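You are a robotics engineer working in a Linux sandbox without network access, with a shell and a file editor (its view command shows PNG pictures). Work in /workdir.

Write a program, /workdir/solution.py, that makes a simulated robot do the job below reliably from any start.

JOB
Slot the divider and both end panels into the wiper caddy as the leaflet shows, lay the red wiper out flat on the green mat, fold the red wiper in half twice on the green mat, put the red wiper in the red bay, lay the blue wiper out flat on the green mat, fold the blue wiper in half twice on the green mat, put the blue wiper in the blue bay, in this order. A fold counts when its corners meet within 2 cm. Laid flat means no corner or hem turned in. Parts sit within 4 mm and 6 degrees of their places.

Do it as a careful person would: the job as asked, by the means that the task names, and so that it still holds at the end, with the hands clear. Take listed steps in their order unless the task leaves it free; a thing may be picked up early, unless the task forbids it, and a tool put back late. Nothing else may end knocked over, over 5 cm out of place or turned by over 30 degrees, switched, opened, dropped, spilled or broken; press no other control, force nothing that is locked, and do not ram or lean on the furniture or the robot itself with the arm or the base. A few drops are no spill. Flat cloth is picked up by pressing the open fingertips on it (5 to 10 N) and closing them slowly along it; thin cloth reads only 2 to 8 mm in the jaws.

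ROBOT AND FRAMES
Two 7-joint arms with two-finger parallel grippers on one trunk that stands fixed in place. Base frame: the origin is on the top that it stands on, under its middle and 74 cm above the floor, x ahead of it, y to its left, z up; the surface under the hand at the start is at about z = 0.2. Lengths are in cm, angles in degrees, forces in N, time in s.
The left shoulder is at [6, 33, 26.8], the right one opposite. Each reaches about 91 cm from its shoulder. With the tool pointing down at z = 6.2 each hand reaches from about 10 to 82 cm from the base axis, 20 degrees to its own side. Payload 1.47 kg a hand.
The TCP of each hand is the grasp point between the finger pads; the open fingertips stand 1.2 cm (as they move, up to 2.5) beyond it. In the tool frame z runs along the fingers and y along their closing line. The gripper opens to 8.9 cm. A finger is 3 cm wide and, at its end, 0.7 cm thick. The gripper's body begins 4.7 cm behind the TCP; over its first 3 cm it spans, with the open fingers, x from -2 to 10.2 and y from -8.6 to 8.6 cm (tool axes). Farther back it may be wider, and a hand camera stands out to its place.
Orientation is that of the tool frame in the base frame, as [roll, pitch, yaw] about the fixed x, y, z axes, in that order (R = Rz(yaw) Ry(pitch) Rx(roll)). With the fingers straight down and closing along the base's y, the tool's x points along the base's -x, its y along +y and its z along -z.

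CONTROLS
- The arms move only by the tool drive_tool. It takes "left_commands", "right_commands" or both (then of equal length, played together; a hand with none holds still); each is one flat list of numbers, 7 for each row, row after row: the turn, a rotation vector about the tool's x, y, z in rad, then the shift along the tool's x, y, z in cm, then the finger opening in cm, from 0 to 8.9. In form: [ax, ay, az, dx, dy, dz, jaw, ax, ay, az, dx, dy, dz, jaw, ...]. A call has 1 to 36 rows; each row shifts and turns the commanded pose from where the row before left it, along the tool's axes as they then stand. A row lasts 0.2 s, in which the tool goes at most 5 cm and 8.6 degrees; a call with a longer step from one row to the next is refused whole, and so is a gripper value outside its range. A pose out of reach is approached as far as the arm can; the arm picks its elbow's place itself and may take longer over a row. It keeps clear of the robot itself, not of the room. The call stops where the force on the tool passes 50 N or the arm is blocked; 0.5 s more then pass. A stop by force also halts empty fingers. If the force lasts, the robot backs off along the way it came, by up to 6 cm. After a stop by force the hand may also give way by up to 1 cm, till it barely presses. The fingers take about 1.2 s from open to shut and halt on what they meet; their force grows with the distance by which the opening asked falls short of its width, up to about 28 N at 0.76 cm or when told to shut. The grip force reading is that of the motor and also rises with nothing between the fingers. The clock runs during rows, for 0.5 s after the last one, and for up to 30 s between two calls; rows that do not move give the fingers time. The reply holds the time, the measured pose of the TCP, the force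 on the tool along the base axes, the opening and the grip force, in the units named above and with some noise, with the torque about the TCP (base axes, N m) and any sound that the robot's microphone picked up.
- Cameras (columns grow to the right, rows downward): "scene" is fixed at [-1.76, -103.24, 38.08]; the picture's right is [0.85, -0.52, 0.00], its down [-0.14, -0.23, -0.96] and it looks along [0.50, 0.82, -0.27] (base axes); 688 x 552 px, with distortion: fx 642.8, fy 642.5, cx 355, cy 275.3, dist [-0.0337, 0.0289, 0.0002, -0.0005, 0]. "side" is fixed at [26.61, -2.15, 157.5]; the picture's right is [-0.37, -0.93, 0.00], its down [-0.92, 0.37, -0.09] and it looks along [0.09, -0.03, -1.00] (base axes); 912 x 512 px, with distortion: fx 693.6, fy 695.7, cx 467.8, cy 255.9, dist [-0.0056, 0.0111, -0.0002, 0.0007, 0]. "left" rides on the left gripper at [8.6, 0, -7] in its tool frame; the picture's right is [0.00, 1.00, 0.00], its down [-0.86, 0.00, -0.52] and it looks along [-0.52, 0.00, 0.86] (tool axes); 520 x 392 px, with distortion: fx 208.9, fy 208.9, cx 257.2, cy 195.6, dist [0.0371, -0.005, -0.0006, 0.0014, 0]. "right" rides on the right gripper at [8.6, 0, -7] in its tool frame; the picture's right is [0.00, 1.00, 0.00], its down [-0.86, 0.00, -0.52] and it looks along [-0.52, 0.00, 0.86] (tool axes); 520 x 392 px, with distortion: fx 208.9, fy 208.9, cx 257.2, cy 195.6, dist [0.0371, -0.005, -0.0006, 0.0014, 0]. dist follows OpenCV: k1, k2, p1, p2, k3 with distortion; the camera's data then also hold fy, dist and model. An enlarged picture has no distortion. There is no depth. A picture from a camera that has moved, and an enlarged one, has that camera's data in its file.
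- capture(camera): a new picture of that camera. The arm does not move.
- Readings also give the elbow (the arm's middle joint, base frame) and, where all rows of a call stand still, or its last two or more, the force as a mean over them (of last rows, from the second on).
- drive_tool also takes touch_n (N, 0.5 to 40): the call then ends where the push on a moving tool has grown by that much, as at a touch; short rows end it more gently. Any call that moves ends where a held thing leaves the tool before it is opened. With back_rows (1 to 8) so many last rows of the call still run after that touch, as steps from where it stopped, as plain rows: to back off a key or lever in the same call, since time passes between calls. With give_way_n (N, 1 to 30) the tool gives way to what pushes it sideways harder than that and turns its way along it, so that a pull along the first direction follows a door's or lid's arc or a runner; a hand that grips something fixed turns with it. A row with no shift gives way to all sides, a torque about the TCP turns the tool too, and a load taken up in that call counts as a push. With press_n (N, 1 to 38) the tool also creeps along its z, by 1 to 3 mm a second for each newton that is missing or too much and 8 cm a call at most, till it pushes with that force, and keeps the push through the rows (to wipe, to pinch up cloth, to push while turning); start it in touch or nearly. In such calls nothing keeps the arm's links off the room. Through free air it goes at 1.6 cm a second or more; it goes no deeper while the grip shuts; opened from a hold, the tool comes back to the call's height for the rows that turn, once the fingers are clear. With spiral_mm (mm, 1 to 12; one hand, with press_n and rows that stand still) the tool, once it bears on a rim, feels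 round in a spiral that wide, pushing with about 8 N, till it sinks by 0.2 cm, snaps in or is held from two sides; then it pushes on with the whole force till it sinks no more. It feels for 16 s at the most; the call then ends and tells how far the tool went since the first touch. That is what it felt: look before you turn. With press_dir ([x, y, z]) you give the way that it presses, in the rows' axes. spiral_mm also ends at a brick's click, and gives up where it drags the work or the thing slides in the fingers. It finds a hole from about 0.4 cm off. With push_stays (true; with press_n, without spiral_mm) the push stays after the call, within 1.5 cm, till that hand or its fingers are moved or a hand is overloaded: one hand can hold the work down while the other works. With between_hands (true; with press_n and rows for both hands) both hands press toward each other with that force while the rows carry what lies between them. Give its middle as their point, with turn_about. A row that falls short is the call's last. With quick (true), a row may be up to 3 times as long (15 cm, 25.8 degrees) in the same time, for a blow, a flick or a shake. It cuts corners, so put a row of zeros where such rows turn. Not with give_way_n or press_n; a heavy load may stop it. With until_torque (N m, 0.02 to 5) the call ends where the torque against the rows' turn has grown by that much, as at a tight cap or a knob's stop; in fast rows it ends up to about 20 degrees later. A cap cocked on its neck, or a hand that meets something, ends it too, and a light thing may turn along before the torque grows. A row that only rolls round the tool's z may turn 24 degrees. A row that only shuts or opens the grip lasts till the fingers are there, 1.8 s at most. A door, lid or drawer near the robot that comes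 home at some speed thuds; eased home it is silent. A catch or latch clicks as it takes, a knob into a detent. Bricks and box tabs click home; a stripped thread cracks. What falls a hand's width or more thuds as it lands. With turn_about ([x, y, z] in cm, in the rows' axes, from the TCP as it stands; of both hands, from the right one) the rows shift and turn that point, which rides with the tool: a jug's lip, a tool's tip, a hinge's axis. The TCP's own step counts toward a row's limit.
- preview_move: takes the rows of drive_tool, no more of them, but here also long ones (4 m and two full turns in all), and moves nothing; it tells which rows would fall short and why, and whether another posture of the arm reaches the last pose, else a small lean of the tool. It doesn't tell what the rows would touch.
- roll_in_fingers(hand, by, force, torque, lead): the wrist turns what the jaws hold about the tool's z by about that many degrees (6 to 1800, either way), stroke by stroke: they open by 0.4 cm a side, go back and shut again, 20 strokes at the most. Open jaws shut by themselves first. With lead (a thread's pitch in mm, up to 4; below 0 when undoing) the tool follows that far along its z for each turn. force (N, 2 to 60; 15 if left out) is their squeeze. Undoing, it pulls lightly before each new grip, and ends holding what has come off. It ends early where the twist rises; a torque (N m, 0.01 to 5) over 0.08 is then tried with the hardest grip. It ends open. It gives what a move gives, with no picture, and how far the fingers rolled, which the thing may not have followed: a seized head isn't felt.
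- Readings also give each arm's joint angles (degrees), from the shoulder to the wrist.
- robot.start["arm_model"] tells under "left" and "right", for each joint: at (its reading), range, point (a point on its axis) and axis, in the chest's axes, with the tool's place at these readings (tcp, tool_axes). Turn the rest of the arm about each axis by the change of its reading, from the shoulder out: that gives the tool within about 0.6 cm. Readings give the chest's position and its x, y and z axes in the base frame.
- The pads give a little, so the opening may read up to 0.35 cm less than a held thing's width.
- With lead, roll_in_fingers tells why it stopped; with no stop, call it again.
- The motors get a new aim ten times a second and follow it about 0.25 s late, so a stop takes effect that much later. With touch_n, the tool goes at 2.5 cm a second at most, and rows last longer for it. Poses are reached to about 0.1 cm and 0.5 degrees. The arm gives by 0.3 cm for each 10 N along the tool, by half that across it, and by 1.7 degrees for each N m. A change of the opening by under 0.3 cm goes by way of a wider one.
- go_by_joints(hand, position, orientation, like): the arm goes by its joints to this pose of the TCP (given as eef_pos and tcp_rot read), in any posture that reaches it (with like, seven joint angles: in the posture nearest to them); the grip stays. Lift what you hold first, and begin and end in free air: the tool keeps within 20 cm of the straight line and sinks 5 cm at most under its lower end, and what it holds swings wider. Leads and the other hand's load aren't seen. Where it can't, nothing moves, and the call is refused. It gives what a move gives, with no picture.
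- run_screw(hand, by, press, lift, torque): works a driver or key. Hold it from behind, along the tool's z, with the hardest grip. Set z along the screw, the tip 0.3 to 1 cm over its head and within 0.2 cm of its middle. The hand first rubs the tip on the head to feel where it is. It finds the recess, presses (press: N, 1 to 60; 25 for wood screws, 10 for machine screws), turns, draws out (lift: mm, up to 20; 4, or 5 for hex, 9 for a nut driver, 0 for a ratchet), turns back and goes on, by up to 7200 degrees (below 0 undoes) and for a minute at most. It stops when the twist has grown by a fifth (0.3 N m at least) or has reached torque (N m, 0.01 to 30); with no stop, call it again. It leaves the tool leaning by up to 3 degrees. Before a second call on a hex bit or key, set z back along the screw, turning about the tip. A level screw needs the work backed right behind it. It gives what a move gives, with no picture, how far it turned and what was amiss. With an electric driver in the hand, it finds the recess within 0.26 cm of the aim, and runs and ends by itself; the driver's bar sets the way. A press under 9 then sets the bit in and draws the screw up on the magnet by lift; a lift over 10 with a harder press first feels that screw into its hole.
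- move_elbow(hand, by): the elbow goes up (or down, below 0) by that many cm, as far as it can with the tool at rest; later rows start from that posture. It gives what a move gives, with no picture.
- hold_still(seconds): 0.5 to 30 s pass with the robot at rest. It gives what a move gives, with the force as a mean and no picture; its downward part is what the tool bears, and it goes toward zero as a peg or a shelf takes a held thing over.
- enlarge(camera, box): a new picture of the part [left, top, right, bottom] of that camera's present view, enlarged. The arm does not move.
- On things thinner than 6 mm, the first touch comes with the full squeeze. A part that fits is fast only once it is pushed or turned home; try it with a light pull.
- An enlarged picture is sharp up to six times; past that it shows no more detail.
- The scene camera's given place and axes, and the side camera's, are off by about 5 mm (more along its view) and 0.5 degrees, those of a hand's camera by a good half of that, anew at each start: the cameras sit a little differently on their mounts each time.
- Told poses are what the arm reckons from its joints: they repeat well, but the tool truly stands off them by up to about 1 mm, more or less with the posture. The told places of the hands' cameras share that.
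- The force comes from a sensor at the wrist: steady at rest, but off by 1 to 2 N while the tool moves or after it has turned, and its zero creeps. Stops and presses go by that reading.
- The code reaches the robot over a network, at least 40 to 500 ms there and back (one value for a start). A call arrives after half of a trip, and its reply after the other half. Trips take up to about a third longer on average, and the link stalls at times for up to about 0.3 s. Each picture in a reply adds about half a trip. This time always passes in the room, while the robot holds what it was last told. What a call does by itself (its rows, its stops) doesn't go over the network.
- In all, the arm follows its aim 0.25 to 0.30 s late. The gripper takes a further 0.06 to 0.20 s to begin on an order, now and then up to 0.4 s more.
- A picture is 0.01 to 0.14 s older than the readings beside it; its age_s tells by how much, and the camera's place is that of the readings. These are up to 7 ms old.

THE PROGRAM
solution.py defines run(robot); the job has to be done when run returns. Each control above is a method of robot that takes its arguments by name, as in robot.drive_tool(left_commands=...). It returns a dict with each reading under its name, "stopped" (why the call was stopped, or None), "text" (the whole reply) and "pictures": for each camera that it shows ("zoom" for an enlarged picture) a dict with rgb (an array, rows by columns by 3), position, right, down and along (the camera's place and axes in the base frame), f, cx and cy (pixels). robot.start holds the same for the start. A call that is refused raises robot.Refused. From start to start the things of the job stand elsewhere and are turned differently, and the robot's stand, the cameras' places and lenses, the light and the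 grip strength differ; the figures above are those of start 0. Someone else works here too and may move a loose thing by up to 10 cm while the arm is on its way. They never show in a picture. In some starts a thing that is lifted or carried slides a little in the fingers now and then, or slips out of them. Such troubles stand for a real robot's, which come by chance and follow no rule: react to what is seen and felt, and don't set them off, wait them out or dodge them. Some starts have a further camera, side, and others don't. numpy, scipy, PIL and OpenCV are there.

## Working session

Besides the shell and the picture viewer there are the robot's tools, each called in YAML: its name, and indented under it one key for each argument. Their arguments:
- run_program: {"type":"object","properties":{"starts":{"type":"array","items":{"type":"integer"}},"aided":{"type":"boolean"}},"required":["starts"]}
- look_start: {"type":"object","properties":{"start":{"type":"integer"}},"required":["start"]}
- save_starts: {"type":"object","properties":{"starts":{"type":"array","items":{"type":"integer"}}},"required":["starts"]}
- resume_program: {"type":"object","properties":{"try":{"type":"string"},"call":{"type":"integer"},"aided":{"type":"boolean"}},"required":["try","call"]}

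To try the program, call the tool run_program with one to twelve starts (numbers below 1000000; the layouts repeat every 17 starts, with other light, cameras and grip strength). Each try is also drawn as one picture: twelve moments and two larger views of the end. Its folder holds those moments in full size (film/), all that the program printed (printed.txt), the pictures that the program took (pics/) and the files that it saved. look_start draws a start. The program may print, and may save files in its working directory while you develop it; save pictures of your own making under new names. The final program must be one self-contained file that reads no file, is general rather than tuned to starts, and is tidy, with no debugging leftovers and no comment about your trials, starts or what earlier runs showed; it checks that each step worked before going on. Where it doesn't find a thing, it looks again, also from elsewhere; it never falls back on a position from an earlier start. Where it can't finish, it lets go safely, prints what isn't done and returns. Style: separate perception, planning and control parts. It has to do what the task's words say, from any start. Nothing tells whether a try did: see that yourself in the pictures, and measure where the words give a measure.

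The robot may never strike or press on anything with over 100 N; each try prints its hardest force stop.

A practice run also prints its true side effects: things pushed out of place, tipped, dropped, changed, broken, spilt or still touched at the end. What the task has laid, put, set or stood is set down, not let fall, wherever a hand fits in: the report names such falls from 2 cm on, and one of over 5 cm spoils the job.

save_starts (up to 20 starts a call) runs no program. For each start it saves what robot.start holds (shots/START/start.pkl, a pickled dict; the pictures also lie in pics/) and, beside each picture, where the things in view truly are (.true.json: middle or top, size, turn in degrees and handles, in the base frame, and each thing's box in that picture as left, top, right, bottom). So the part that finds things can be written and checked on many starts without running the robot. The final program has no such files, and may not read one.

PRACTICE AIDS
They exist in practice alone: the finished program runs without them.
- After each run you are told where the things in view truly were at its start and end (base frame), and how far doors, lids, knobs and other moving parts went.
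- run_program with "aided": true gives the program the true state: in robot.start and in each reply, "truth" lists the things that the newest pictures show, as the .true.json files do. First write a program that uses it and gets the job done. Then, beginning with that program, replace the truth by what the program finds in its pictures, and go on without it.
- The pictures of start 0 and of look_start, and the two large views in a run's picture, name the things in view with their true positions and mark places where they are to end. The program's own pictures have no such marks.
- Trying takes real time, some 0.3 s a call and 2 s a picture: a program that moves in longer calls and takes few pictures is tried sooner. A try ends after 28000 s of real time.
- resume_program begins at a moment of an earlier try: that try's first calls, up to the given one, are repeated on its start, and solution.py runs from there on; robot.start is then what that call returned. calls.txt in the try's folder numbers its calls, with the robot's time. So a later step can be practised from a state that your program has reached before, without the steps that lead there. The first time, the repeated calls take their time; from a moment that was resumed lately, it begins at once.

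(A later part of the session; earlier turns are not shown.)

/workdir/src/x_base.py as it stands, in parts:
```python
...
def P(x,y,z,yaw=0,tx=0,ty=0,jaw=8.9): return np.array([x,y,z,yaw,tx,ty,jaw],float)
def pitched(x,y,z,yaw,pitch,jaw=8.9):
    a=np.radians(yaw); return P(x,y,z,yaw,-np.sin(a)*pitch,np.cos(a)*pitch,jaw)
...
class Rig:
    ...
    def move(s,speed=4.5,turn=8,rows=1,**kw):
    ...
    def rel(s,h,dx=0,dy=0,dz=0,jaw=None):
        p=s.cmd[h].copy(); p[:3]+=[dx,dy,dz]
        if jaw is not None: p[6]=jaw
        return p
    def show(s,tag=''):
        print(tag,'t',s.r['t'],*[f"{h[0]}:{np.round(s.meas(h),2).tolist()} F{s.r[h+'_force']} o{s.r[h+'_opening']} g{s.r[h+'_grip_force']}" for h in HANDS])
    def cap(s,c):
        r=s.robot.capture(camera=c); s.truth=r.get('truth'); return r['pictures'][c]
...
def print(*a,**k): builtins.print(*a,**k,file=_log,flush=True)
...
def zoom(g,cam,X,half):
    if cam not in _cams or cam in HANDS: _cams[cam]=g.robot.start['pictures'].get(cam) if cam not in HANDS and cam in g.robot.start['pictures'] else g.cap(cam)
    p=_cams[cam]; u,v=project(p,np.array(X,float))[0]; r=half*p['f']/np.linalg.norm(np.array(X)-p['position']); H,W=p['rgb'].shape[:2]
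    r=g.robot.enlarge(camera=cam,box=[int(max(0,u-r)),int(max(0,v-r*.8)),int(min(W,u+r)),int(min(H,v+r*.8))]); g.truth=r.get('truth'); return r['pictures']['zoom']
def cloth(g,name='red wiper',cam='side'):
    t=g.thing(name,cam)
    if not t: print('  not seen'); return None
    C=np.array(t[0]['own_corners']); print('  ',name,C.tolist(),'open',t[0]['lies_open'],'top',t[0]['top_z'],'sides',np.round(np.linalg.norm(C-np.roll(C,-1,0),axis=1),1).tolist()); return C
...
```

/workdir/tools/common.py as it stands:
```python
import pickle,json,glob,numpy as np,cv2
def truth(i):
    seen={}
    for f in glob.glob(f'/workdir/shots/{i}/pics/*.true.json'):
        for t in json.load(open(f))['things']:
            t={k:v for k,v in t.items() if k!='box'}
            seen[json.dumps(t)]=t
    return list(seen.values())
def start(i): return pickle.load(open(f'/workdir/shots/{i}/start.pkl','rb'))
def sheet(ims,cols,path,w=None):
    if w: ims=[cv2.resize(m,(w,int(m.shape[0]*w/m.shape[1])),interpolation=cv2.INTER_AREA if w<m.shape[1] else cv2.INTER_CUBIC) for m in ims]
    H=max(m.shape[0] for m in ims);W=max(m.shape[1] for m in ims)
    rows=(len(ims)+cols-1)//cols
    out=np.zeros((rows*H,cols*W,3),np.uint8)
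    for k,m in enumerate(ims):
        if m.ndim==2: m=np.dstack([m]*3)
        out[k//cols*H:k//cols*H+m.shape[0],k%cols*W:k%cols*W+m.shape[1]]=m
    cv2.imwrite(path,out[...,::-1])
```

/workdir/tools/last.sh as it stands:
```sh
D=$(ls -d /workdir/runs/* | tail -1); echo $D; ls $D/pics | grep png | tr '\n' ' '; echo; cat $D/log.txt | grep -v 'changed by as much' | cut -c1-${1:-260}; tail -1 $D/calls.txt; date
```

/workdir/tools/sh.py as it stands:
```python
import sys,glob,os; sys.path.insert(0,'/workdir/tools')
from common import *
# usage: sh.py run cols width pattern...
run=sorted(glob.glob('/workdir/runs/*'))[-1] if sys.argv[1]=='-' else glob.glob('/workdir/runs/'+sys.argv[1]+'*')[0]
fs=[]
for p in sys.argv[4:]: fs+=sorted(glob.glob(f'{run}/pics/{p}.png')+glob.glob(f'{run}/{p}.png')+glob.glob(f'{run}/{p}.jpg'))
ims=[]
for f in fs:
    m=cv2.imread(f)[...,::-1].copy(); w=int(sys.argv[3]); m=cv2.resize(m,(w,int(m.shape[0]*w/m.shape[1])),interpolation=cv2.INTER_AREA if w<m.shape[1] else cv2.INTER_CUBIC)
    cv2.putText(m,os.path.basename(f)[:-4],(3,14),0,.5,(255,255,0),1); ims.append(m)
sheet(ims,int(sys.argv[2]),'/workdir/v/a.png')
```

```bash
cd /workdir; bash tools/last.sh 300 | sed 's/ l:.* r:/ r:/';  python3 tools/sh.py - 4 450 '???_zoom' '[12]??_right'
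```

```text
/workdir/runs/012_start0
156_right.png 157_side.png 165_side.png 166_scene.png 167_zoom.png 169_side.png 170_zoom.png 173_side.png 174_zoom.png 177_right.png 179_side.png 186_zoom.png 187_right.png 191_side.png 198_zoom.png 199_right.png 203_side.png 210_zoom.png 211_right.png 215_side.png 222_zoom.png 223_right.png 227_side.png 234_zoom.png 235_right.png 
   red wiper [[24.7, 12.0, 1.3], [49.7, 9.7, 1.5], [50.2, -16.7, 0.3], [22.8, -14.6, 0.5]] open 0.93 top 3.3 sides [25.1, 26.4, 27.5, 26.7]
pressed t 172.9 r:[36.84, -12.62, 2.83, -270.0, -0.3, -0.1] F[-1.1, -3.1, 7.2] o3.0 g0.0
shut t 178.5 r:[37.0, -12.52, 2.87, -270.1, 0.1, -0.6] F[1.9, -1.1, 7.3] o0.27 g6.5
   red wiper [[35.7, 11.1, 5.3], [38.9, 9.6, 2.7], [36.7, -17.1, 3.6], [34.9, -13.6, 4.2]] open 0.11 top 17.4 sides [4.4, 26.8, 4.0, 24.7]
over t 186.9 r:[30.94, -12.76, 3.2, -269.6, 0.3, 0.5] F[0.5, 2.1, 1.9] o0.32 g7.9
   red wiper [[42.0, 11.3, 0.3], [44.6, 9.6, 2.0], [43.1, -17.2, 0.3], [41.0, -12.8, 0.4]] open 0.51 top 2.1 sides [3.5, 26.9, 4.9, 24.1]
   red wiper [[42.0, 11.5, 0.3], [44.7, 9.9, 1.6], [43.4, -16.9, 0.3], [41.3, -12.7, 0.3]] open 0.53 top 2.2 sides [3.4, 26.9, 4.7, 24.2]
   red wiper [[42.0, 11.5, 0.3], [44.7, 9.9, 1.6], [43.4, -16.9, 0.3], [41.3, -12.7, 0.3]] open 0.53 top 2.2 sides [3.4, 26.9, 4.7, 24.2]
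TRIAL 4 7 8
 pressed t 202.2 r:[37.15, -2.13, 2.81, -179.7, -0.1, 0.4] F[-1.6, -1.3, 8.6] o4.0 g0.9
 shut t 211.0 r:[37.17, -2.17, 2.9, -179.6, 0.1, 0.4] F[-0.9, -3.0, 7.2] o0.57 g3.7
 lift t 212.2 r:[37.02, -2.14, 6.59, -179.6, -0.0, 0.4] F[0.1, 0.3, -0.4] o0.19 g27.9
   red wiper [[42.0, 11.5, 0.3], [45.0, 8.3, 1.3], [44.3, -14.2, 0.6], [41.6, -12.6, 0.3]] open 0.49 top 2.4 sides [4.5, 22.5, 3.2, 24.1]
TRIAL 4 14 1
 pressed t 220.9 r:[37.68, -1.69, 2.77, -180.1, -0.3, 0.0] F[-4.2, -3.3, 14.9] o4.16 g3.0
 shut t 226.4 r:[37.91, -1.47, 2.85, -180.0, 0.2, -0.2] F[-0.3, -0.7, 13.8] o0.41 g3.8
 lift t 227.7 r:[37.6, -1.74, 6.03, -180.0, -0.3, 0.2] F[0.0, -0.2, 0.0] o0.24 g27.4
   red wiper [[42.0, 11.5, 0.3], [45.2, 7.3, 1.2], [44.3, -12.7, 0.3], [41.6, -12.7, 0.3]] open 0.48 top 3.3 sides [5.4, 20.0, 2.7, 24.2]
TRIAL 7 7 1
 pressed t 237.2 r:[37.82, -1.49, 2.24, -180.1, 0.1, -0.1] F[-1.7, -0.7, 8.2] o7.07 g2.2
 shut t 242.8 r:[37.91, -1.36, 2.86, -180.2, -0.0, -0.1] F[0.0, 0.6, 7.0] o0.24 g11.7
 lift t 244.0 r:[37.74, -1.55, 6.43, -180.2, -0.0, -0.2] F[-0.2, 0.0, -0.5] o0.24 g11.5
   red wiper [[42.0, 11.5, 0.3], [44.8, 5.2, 1.3], [46.2, -10.0, 0.3], [42.5, -12.6, 0.3]] open 0.45 top 4.7 sides [7.0, 15.3, 4.5, 24.1]
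TRIAL 7 12 10
 pressed t 252.9 r:[38.32, -1.59, 2.2, -179.7, -0.3, -0.2] F[-3.0, -1.9, 11.1] o7.16 g4.4
 shut t 262.2 r:[38.53, -1.44, 2.88, -180.1, 0.1, -0.2] F[-0.6, -1.3, 12.9] o0.76 g3.6
 lift t 263.4 r:[38.29, -1.71, 6.2, -180.0, -0.1, 0.2] F[-0.2, 0.1, -0.2] o0.24 g22.7
   red wiper [[42.0, 11.5, 0.3], [44.4, 4.3, 1.0], [47.0, -7.8, 0.3], [42.5, -12.6, 0.3]] open 0.43 top 3.9 sides [7.6, 12.4, 6.6, 24.1]
TRIAL 4 25 1
 pressed t 273.4 r:[38.28, -1.24, 2.84, -180.0, -0.9, 0.3] F[-8.9, -5.7, 27.2] o4.16 g5.4
 shut t 276.0 r:[38.72, -1.12, 2.95, -180.2, 0.1, -0.4] F[-2.6, -4.9, 27.2] o0.27 g27.9
 lift t 277.2 r:[38.22, -1.37, 5.58, -179.7, -0.0, 0.3] F[0.0, 0.2, 0.1] o0.27 g27.8
202 282.4 s drive_tool
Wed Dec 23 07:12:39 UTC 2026
```

View /workdir/v/a.png

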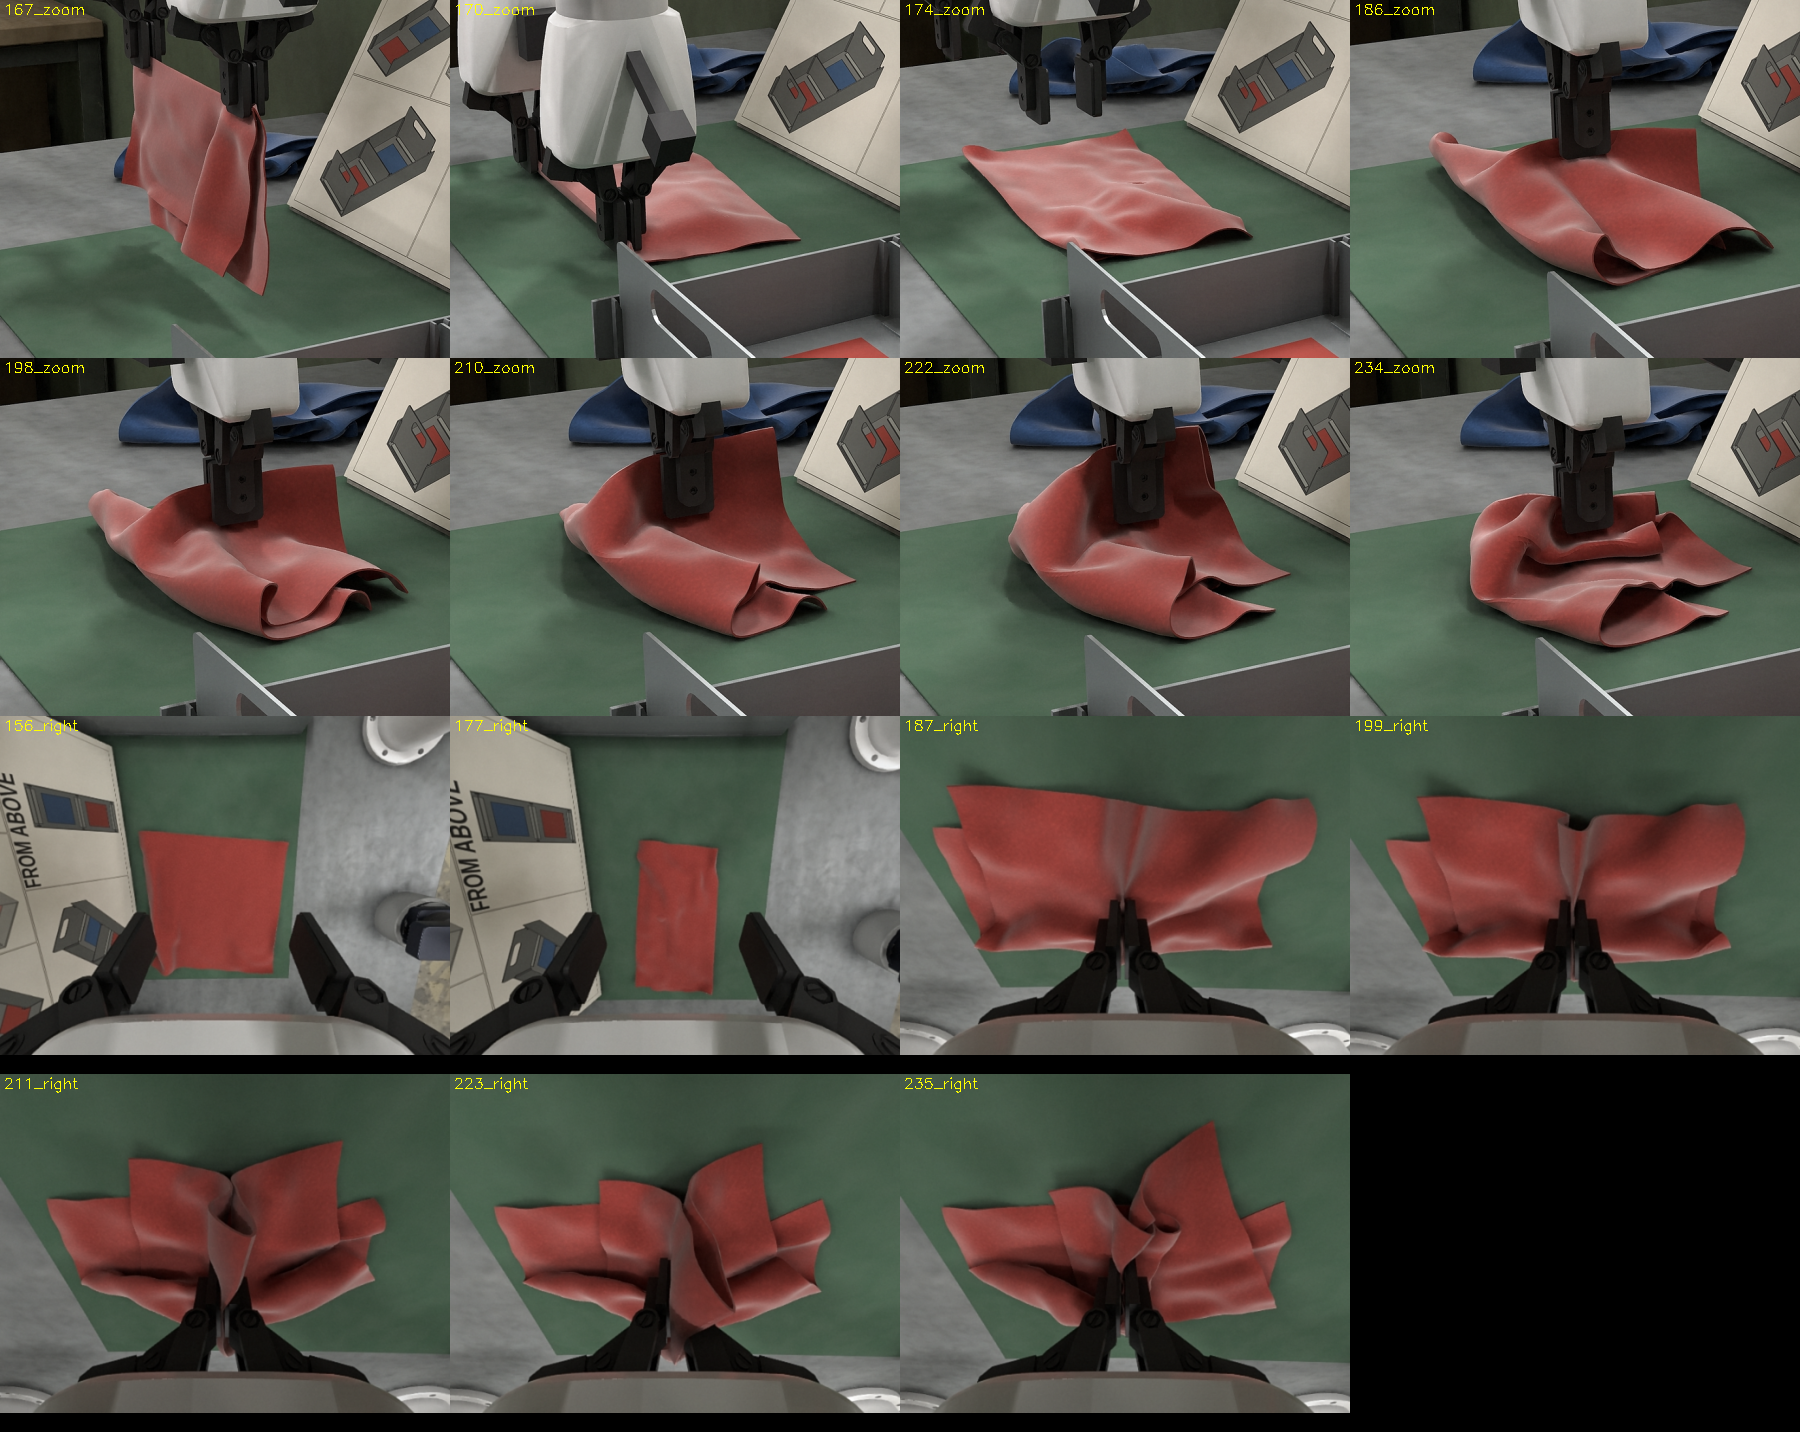

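```bash
cd /workdir; cat >> src/x_base.py <<'E'
def sweep(g,E,w=3.5,depth=2.3,r0=4,r1=8,F=7,n=8,keep=1.0):
    # E: hand -> (edge point, inward unit vector, yaw)
    def pose(h,c,z,roll,jaw):
        p,m,yaw=E[h]; t=np.array([m[1],-m[0]])*roll; q=p+m*(c-2.45*np.sin(np.radians(roll)))
        return P(*q,z,yaw,*t,jaw=jaw)
    c0=depth-w/2
    g.move(**{h:pose(h,c0,5,r0,w) for h in E},speed=3); g.move(**{h:pose(h,c0,2.9,r0,w) for h in E},rows=3)
    g.move(**{h:g.rel(h) for h in E},rows=3,press_n=F); g.show('pressed')
    g.move(**{h:pose(h,c0+keep*w/2,g.cmd[h][2],r1,0) for h in E},rows=n,press_n=F); g.show('shut')
E
cat > exp/e10.py <<'E'
def run(robot):
    g=Rig(robot); C=cloth(g)[:,:2]; Y={'left':270,'right':-270}
    un=lambda v:v/np.linalg.norm(v)
    e=un(C[0]-C[3]); m=un(C[1]+C[2]-C[0]-C[3])
    src={'left':C[0]-2.3*e,'right':C[3]+2.3*e}; dst={'left':C[1]-2.3*e-1.8*m,'right':C[2]+2.3*e-2.3*m}
    g.move(**{h:P(*src[h],15,Y[h],jaw=3) for h in Y})
    sweep(g,{h:(src[h],m,Y[h]) for h in Y}); zoom(g,'scene',[*src['right'],2],5)
    src={h:g.cmd[h][:2].copy() for h in Y}
    ts=np.linspace(0,np.pi,9)[1:]
    f=lambda ts:{h:[P(*(src[h]+(dst[h]-src[h])*(1-np.cos(t))/2),3.0+.7*t/np.pi+9*np.sin(t),Y[h],jaw=0) for t in ts] for h in Y}
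    g.move(**f(ts[:3]),speed=2); g.show('mid'); zoom(g,'scene',[32,-8,6],12); g.move(**f(ts[3:]),speed=2)
    g.show('over'); cloth(g); zoom(g,'scene',[44,-10,2],10)
    g.move(**{h:g.rel(h,jaw=3) for h in Y}); g.move(**{h:g.rel(h,dz=10) for h in Y}); C=cloth(g)[:,:2]; zoom(g,'scene',[40,-3,2],18)
    g.move(left=P(30,30,25,200),right=pitched(38,-10,22,-270,20)); g.cap('right')
    h='right'; g.move(right=P(40,-14,12,-360))
    for kw in (dict(),dict(w=5,depth=3.3,r0=5,r1=10),dict(r0=8,r1=12)):
        C=cloth(g)[:,:2]; e=un(C[0]+C[1]-C[2]-C[3]); m=np.array([e[1],-e[0]]); b=(C[2]+C[3])/2-5*m; print('TRIAL',kw)
        sweep(g,{h:(b,e,-360+np.degrees(np.arctan2(m[1],m[0])))},**kw); zoom(g,'scene',[*b,2],8)
        g.move(right=g.rel(h,dz=4,dy=1),speed=1.5); g.show(' lift'); zoom(g,'scene',[*b,3],10); cloth(g)
        g.move(right=g.rel(h,dz=-3.5,dy=-1.5),speed=1.5); g.move(right=g.rel(h,jaw=4)); g.move(right=g.rel(h,dz=4))
E
cat src/x_base.py exp/e10.py > solution.py
```

```text
(no output)
```

resume_program:
  try: "runs/010_start0"
  call: 127
  aided: true

```text
start 0: the program ran to its end; ended at 226 s after 56 calls; force stops 0; side effects: none; picture: runs/013_start0/film.png
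truly, at the start (base frame, cm): caddy end panel middle [24.2, -4.3, 4.5], turned -141.0 degrees; caddy divider middle [24.1, -22.2, 2.7], turned 8.0 degrees; caddy end panel middle [41.3, -18.9, 4.5], turned -111.0 degrees; red wiper middle [25.8, 26.7, 1.8], its own corners [[33.6, 17.7, 0.1], [29.2, 27.1, 0.1], [24.3, 36.8, 0.1], [23.5, 18.6, 0.6]], 24% lying open; green mat top [47.3, -19.0, 0.2], turned 90.0 degrees; red bay top [32.6, -41.0, 0.6], turned 90.0 degrees; blue wiper middle [53.6, 26.9, 1.7], its own corners [[60.3, 21.1, 0.1], [55.9, 27.6, 0.1], [44.2, 37.1, 0.1], [54.5, 22.0, 2.5]], 24% lying open; blue bay top [50.4, -41.0, 0.6], turned 90.0 degrees; wiper caddy leaflet middle [61.0, -8.4, 13.5], turned -91.0 degrees; wiper caddy middle [41.5, -41.0, 3.0], turned -90.0 degrees
truly, at the end (base frame, cm): caddy end panel middle [23.7, -40.9, 4.9], turned -90.0 degrees; caddy divider middle [41.5, -41.0, 3.1], turned 90.0 degrees; caddy end panel middle [59.3, -41.0, 4.9], turned 90.0 degrees; red wiper middle [44.7, -2.6, 0.9], its own corners [[46.9, 10.2, 1.7], [51.5, 9.7, 0.3], [48.4, -16.6, 0.3], [44.9, -14.7, 2.7]], 42% lying open; green mat top [47.3, -19.0, 0.2], turned 90.0 degrees; red bay top [32.6, -41.0, 0.6], turned 90.0 degrees; blue wiper middle [53.6, 26.9, 1.7], its own corners [[60.3, 21.1, 0.1], [55.9, 27.6, 0.1], [44.2, 37.1, 0.1], [54.5, 22.0, 2.5]], 24% lying open; blue bay top [50.4, -41.0, 0.6], turned 90.0 degrees; wiper caddy leaflet middle [61.8, -8.5, 13.5], turned -88.0 degrees; wiper caddy middle [41.5, -41.0, 3.0], turned -90.0 degrees
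```

```bash
cd /workdir; bash tools/last.sh 300 | sed 's/ l:.* o\(.*\) g.* r:/ lo\1 r:/';  python3 tools/sh.py - 4 450 '???_zoom' '1[6-9]?_right'
```

```text
/workdir/runs/013_start0
156_right.png 157_side.png 164_scene.png 165_zoom.png 167_zoom.png 169_side.png 170_zoom.png 174_side.png 175_zoom.png 177_right.png 179_side.png 185_zoom.png 187_zoom.png 188_side.png 192_side.png 198_zoom.png 200_zoom.png 201_side.png 205_side.png 211_zoom.png 213_zoom.png 214_side.png 
   red wiper [[24.7, 12.0, 1.3], [49.7, 9.7, 1.5], [50.2, -16.7, 0.3], [22.8, -14.6, 0.5]] open 0.93 top 3.3 sides [25.1, 26.4, 27.5, 26.7]
pressed t 173.7 lo3.56 r:[23.37, -12.36, 2.79, -269.89, -0.29, -3.8] F[-1.7, -3.4, 10.4] o3.51 g1.2
shut t 175.9 lo0.41 r:[24.93, -12.43, 2.83, -269.77, -0.37, -8.4] F[-0.6, 0.8, 1.1] o0.16 g17.8
mid t 178.8 lo0.19 r:[32.02, -13.0, 11.36, -270.0, -0.4, 0.1] F[0.0, 0.1, 0.2] o0.11 g28.1
over t 182.1 lo0.24 r:[48.05, -14.19, 3.51, -270.0, -0.4, 0.1] F[0.0, 0.0, 0.6] o0.11 g27.7
   red wiper [[47.8, 10.2, 1.5], [51.2, 9.6, 0.7], [50.6, -16.7, 0.3], [48.0, -16.2, 0.9]] open 0.43 top 4.2 sides [3.5, 26.3, 2.7, 26.4]
   red wiper [[46.9, 10.2, 1.7], [51.5, 9.7, 0.3], [50.6, -16.7, 0.3], [46.9, -15.9, 1.1]] open 0.44 top 4.0 sides [4.8, 26.4, 3.9, 26.1]
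   red wiper [[46.9, 10.2, 1.7], [51.5, 9.7, 0.3], [50.6, -16.7, 0.3], [46.9, -15.9, 1.1]] open 0.44 top 4.0 sides [4.8, 26.4, 3.9, 26.1]
TRIAL {}
pressed t 196.9 lo8.88 r:[43.71, -15.93, 2.81, -361.1, 3.4, -0.07] F[-1.3, -0.6, 5.7] o3.43 g0.5
shut t 199.1 lo8.88 r:[43.93, -14.42, 2.87, -361.29, 8.1, -0.28] F[-0.2, -4.1, 5.4] o0.24 g5.0
 lift t 200.4 lo8.88 r:[43.81, -13.19, 6.65, -361.32, 8.3, 0.11] F[0.1, -0.4, -0.5] o0.19 g4.1
   red wiper [[46.9, 10.2, 1.7], [51.5, 9.7, 0.3], [49.7, -16.7, 0.3], [46.0, -13.5, 5.1]] open 0.42 top 5.4 sides [4.8, 26.5, 6.9, 24.0]
   red wiper [[46.9, 10.2, 1.7], [51.5, 9.7, 0.3], [49.7, -16.5, 0.3], [46.4, -15.3, 2.1]] open 0.42 top 4.0 sides [4.8, 26.3, 3.9, 25.5]
TRIAL {'w': 5, 'depth': 3.3, 'r0': 5, 'r1': 10}
pressed t 208.0 lo8.88 r:[42.91, -14.89, 2.72, -362.41, 5.1, -0.01] F[-2.6, -1.1, 6.1] o5.08 g0.6
shut t 210.2 lo8.88 r:[43.25, -12.96, 2.85, -362.63, 10.0, -0.16] F[-2.0, -3.8, 6.0] o0.27 g11.2
 lift t 211.5 lo8.88 r:[43.18, -11.81, 6.68, -362.62, 10.1, -0.26] F[0.1, -0.8, -0.3] o0.27 g10.6
   red wiper [[46.9, 10.2, 1.7], [51.5, 9.7, 0.3], [47.9, -15.1, 4.4], [44.8, -9.7, 6.5]] open 0.38 top 7.6 sides [4.8, 25.4, 6.6, 20.6]
   red wiper [[46.9, 10.2, 1.7], [51.5, 9.7, 0.3], [48.3, -16.5, 0.3], [44.8, -14.7, 2.4]] open 0.41 top 3.9 sides [4.8, 26.4, 4.5, 25.0]
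TRIAL {'r0': 8, 'r1': 12}
pressed t 218.5 lo8.88 r:[41.51, -14.79, 2.9, -365.69, 7.95, -0.89] F[-2.7, -1.2, 6.9] o3.51 g0.7
shut t 220.7 lo8.88 r:[41.85, -13.35, 2.81, -366.07, 11.6, -1.54] F[-0.4, -4.0, 5.0] o0.11 g27.6
 lift t 222.0 lo8.88 r:[41.75, -12.25, 6.64, -366.09, 12.32, -1.42] F[0.1, -0.7, 0.1] o0.11 g28.3
   red wiper [[46.9, 10.2, 1.7], [51.5, 9.7, 0.3], [48.4, -16.6, 0.3], [45.6, -11.8, 6.3]] open 0.41 top 6.5 sides [4.8, 26.5, 8.2, 22.5]
183 225.8 s drive_tool
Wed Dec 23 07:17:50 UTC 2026
```

View /workdir/v/a.png

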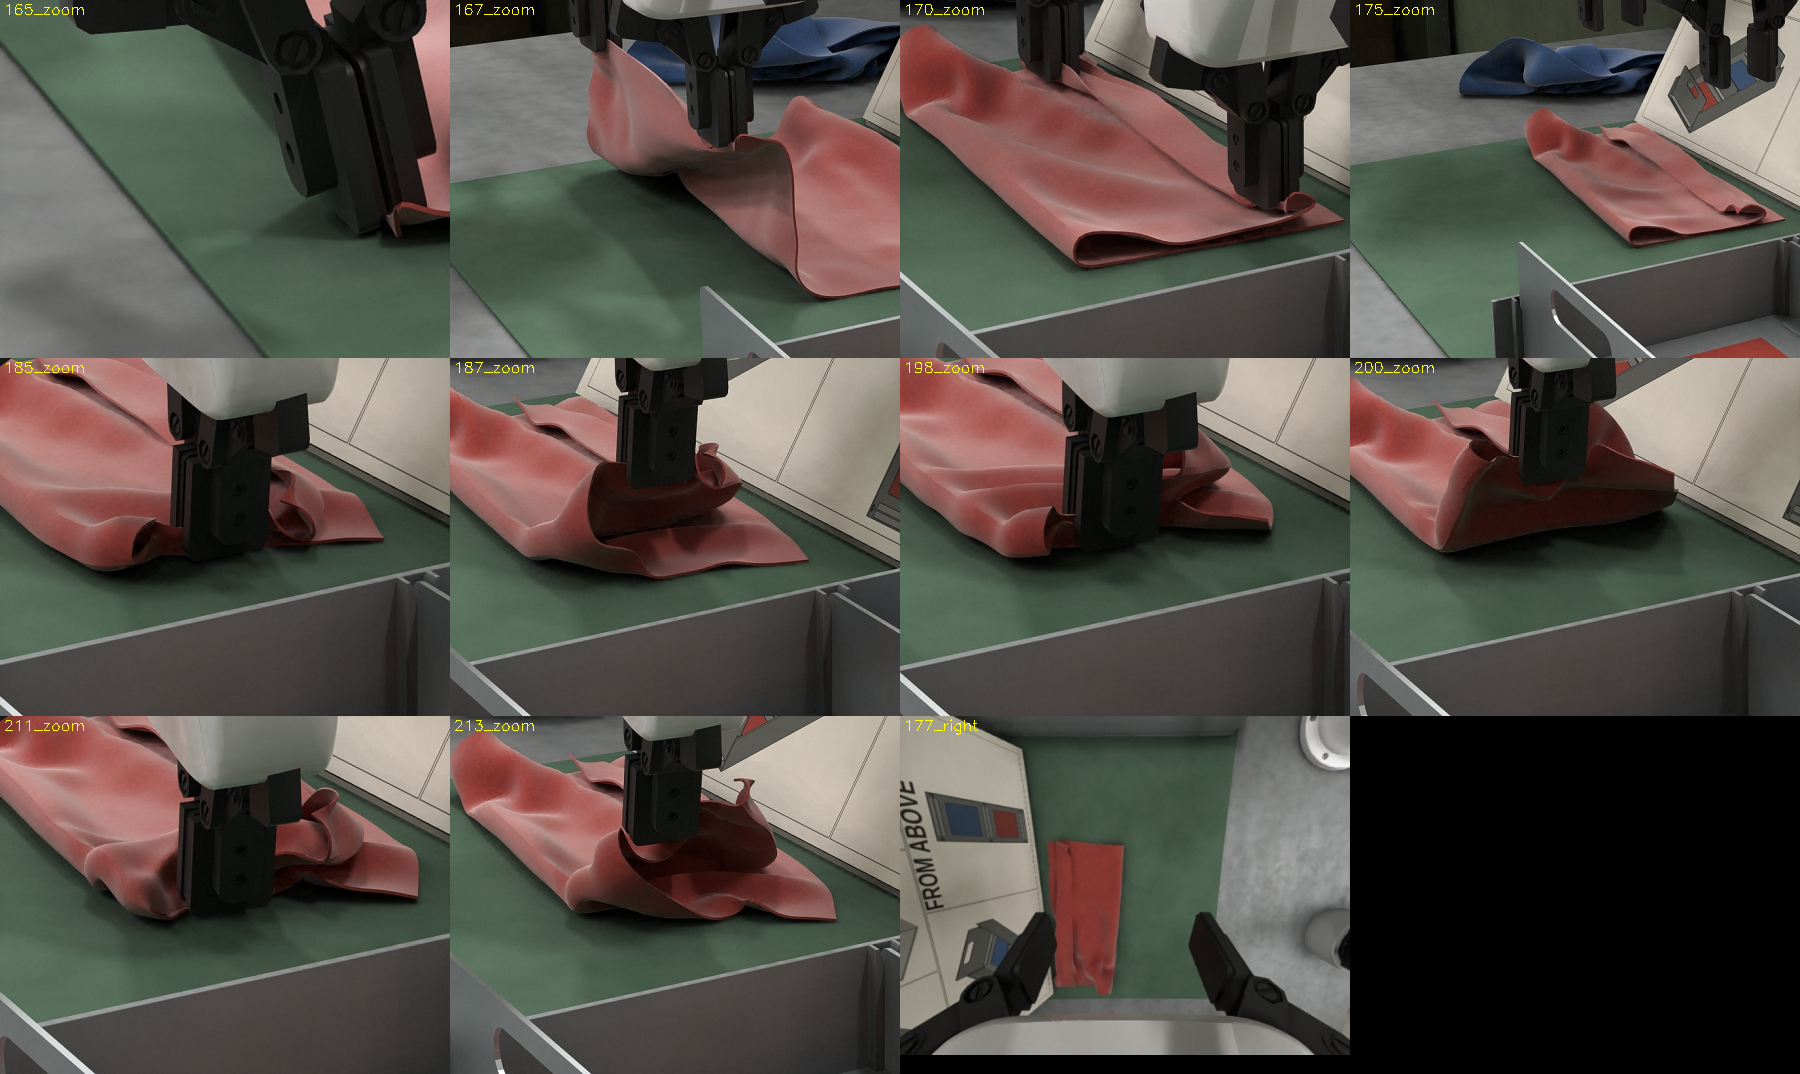

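```bash
cd /workdir && ls . src exp tools runs && cat src/x_base.py && cat tools/common.py tools/last.sh tools/sh.py
```

```text
.:
exp
pics
runs
shots
solution.py
src
start0
tools
v

exp:
e1.py
e10.py
e2.py
e3.py
e4.py
e5.py
e6.py
e7.py
e8.py
e9.py

runs:
002_start0
003_start0
004_start4
005_start0
006_start0
007_start1
007_start12
007_start15
007_start3
007_start6
007_start7
008_start0
009_start0
010_start0
011_start0
012_start0
013_start0

src:
x_base.py

tools:
common.py
last.sh
sh.py
import numpy as np, cv2, time, pickle
from scipy.spatial.transform import Rotation as Rot
HANDS=('left','right')
DOWN=Rot.from_euler('xyz',[180,0,180],degrees=True)
def rot_of(p):
    return Rot.from_rotvec([p[4],p[5],0],degrees=True)*Rot.from_euler('z',p[3],degrees=True)*DOWN
def pose_of(pos,R,near_yaw):
    z=R.apply([0,0,1.]); ax=np.cross([0,0,-1.],z); s=np.linalg.norm(ax)
    t=ax/s*np.degrees(np.arctan2(s,-z[2])) if s>1e-9 else np.zeros(3)
    x=(Rot.from_rotvec(t,degrees=True).inv()*R*DOWN.inv()).apply([1.,0,0])
    yaw=np.degrees(np.arctan2(x[1],x[0])); yaw=near_yaw+(yaw-near_yaw+180)%360-180
    return np.array([*pos,yaw,t[0],t[1]])
def P(x,y,z,yaw=0,tx=0,ty=0,jaw=8.9): return np.array([x,y,z,yaw,tx,ty,jaw],float)
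def pitched(x,y,z,yaw,pitch,jaw=8.9):
    a=np.radians(yaw); return P(x,y,z,yaw,-np.sin(a)*pitch,np.cos(a)*pitch,jaw)
def to_rows(ps):
    out=[]
    for a,b in zip(ps[:-1],ps[1:]):
        Ra=rot_of(a)
        out+=[*(Ra.inv()*rot_of(b)).as_rotvec(),*Ra.inv().apply(b[:3]-a[:3]),float(np.clip(b[6],0,8.9))]
    return [float(v) for v in out]
class Rig:
    def __init__(s,robot):
        s.robot=robot; s.r=robot.start; s.cmd={}
        for h in HANDS:
            q7=s.r[h+'_joint angles'][6]; p=s.r[h+'_eef_pos']; sg=1 if h=='left' else -1
            az=np.degrees(np.arctan2(p[1]-33*sg,p[0]-6))
            s.cmd[h]=P(0,0,0,az+sg*(180+q7)); s.cmd[h][6]=8.9 if s.r[h+'_opening']>8.5 else (0 if s.r[h+'_opening']<.9 else s.r[h+'_opening']); s.sync(h)
    def meas(s,h): return pose_of(s.r[h+'_eef_pos'],Rot.from_euler('xyz',s.r[h+'_tcp_rot'],degrees=True),s.cmd[h][3])
    def sync(s,h): s.cmd[h][:6]=s.meas(h)
    def move(s,speed=4.5,turn=8,rows=1,**kw):
        paths={h:np.atleast_2d(kw.pop(h)) for h in HANDS if h in kw}
        seq={h:[s.cmd[h].copy()] for h in paths}
        for k in range(len(next(iter(paths.values())))):
            n=rows
            for h in paths:
                d=paths[h][k]-seq[h][-1]
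                n=max(n,np.linalg.norm(d[:3])/speed,(abs(d[3])+np.linalg.norm(d[4:6]))/turn)
            n=int(np.ceil(n-1e-6))
            for h in paths:
                a=seq[h][-1]; seq[h]+=[a+(paths[h][k]-a)*(i+1)/n for i in range(n)]
        N=len(next(iter(seq.values())))-1
        for i in range(0,N,36):
            s.r=s.robot.drive_tool(**{h+'_commands':to_rows(seq[h][i:i+37]) for h in seq},**kw)
            for h in seq:
                s.cmd[h]=seq[h][min(i+36,N)].copy()
                if s.r['stopped'] or 'press_n' in kw or np.linalg.norm(s.meas(h)[:3]-s.cmd[h][:3])>1: s.sync(h)
            extra=[l for l in s.r['text'].split('\n') if not l.startswith(('t:','left_','right_','chest','left joints','right joints'))]
            if extra: print('   !',s.r['t'],extra)
            if s.r['stopped']: break
        return s.r
    def rel(s,h,dx=0,dy=0,dz=0,jaw=None):
        p=s.cmd[h].copy(); p[:3]+=[dx,dy,dz]
        if jaw is not None: p[6]=jaw
        return p
    def show(s,tag=''):
        print(tag,'t',s.r['t'],*[f"{h[0]}:{np.round(s.meas(h),2).tolist()} F{s.r[h+'_force']} o{s.r[h+'_opening']} g{s.r[h+'_grip_force']}" for h in HANDS])
    def cap(s,c):
        r=s.robot.capture(camera=c); s.truth=r.get('truth'); return r['pictures'][c]
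    def thing(s,name,cam='side'):
        s.cap(cam); T=s.truth; T=T['things'] if isinstance(T,dict) else T
        return [t for t in T if t['name']==name]
import builtins
_log=open('log.txt','w')
def print(*a,**k): builtins.print(*a,**k,file=_log,flush=True)
def project(pic,X):
    d=np.atleast_2d(X)-pic['position']; z=d@pic['along']
    return np.stack([pic['cx']+pic['f']*(d@pic['right'])/z,pic['cy']+pic['f']*(d@pic['down'])/z],-1)
_cams={}
def zoom(g,cam,X,half):
    if cam not in _cams or cam in HANDS: _cams[cam]=g.robot.start['pictures'].get(cam) if cam not in HANDS and cam in g.robot.start['pictures'] else g.cap(cam)
    p=_cams[cam]; u,v=project(p,np.array(X,float))[0]; r=half*p['f']/np.linalg.norm(np.array(X)-p['position']); H,W=p['rgb'].shape[:2]
    r=g.robot.enlarge(camera=cam,box=[int(max(0,u-r)),int(max(0,v-r*.8)),int(min(W,u+r)),int(min(H,v+r*.8))]); g.truth=r.get('truth'); return r['pictures']['zoom']
def cloth(g,name='red wiper',cam='side'):
    t=g.thing(name,cam)
    if not t: print('  not seen'); return None
    C=np.array(t[0]['own_corners']); print('  ',name,C.tolist(),'open',t[0]['lies_open'],'top',t[0]['top_z'],'sides',np.round(np.linalg.norm(C-np.roll(C,-1,0),axis=1),1).tolist()); return C
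def pinch(g,poses,w=3,z0=3.8,zc=2.9):
    g.move(**{h:P(*p[:2],z0,p[2],jaw=w) for h,p in poses.items()},speed=3)
    g.move(**{h:P(*p[:2],zc,p[2],jaw=w) for h,p in poses.items()},rows=2)
    g.move(**{h:g.rel(h) for h in poses},rows=3,press_n=7); g.show('pressed')
    g.move(**{h:g.rel(h,jaw=0,dz=-.01) for h in poses},rows=1,press_n=7); g.show('shut')
def sweep(g,E,w=3.5,depth=2.3,r0=4,r1=8,F=7,n=8,keep=1.0):
    # E: hand -> (edge point, inward unit vector, yaw)
    def pose(h,c,z,roll,jaw):
        p,m,yaw=E[h]; t=np.array([m[1],-m[0]])*roll; q=p+m*(c-2.45*np.sin(np.radians(roll)))
        return P(*q,z,yaw,*t,jaw=jaw)
    c0=depth-w/2
    g.move(**{h:pose(h,c0,5,r0,w) for h in E},speed=3); g.move(**{h:pose(h,c0,2.9,r0,w) for h in E},rows=3)
    g.move(**{h:g.rel(h) for h in E},rows=3,press_n=F); g.show('pressed')
    g.move(**{h:pose(h,c0+keep*w/2,g.cmd[h][2],r1,0) for h in E},rows=n,press_n=F); g.show('shut')
import pickle,json,glob,numpy as np,cv2
def truth(i):
    seen={}
    for f in glob.glob(f'/workdir/shots/{i}/pics/*.true.json'):
        for t in json.load(open(f))['things']:
            t={k:v for k,v in t.items() if k!='box'}
            seen[json.dumps(t)]=t
    return list(seen.values())
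def start(i): return pickle.load(open(f'/workdir/shots/{i}/start.pkl','rb'))
def sheet(ims,cols,path,w=None):
    if w: ims=[cv2.resize(m,(w,int(m.shape[0]*w/m.shape[1])),interpolation=cv2.INTER_AREA if w<m.shape[1] else cv2.INTER_CUBIC) for m in ims]
    H=max(m.shape[0] for m in ims);W=max(m.shape[1] for m in ims)
    rows=(len(ims)+cols-1)//cols
    out=np.zeros((rows*H,cols*W,3),np.uint8)
    for k,m in enumerate(ims):
        if m.ndim==2: m=np.dstack([m]*3)
        out[k//cols*H:k//cols*H+m.shape[0],k%cols*W:k%cols*W+m.shape[1]]=m
    cv2.imwrite(path,out[...,::-1])
D=$(ls -d /workdir/runs/* | tail -1); echo $D; ls $D/pics | grep png | tr '\n' ' '; echo; cat $D/log.txt | grep -v 'changed by as much' | cut -c1-${1:-260}; tail -1 $D/calls.txt; date
import sys,glob,os; sys.path.insert(0,'/workdir/tools')
from common import *
# usage: sh.py run cols width pattern...
run=sorted(glob.glob('/workdir/runs/*'))[-1] if sys.argv[1]=='-' else glob.glob('/workdir/runs/'+sys.argv[1]+'*')[0]
fs=[]
for p in sys.argv[4:]: fs+=sorted(glob.glob(f'{run}/pics/{p}.png')+glob.glob(f'{run}/{p}.png')+glob.glob(f'{run}/{p}.jpg'))
ims=[]
for f in fs:
    m=cv2.imread(f)[...,::-1].copy(); w=int(sys.argv[3]); m=cv2.resize(m,(w,int(m.shape[0]*w/m.shape[1])),interpolation=cv2.INTER_AREA if w<m.shape[1] else cv2.INTER_CUBIC)
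    cv2.putText(m,os.path.basename(f)[:-4],(3,14),0,.5,(255,255,0),1); ims.append(m)
sheet(ims,int(sys.argv[2]),'/workdir/v/a.png')
```

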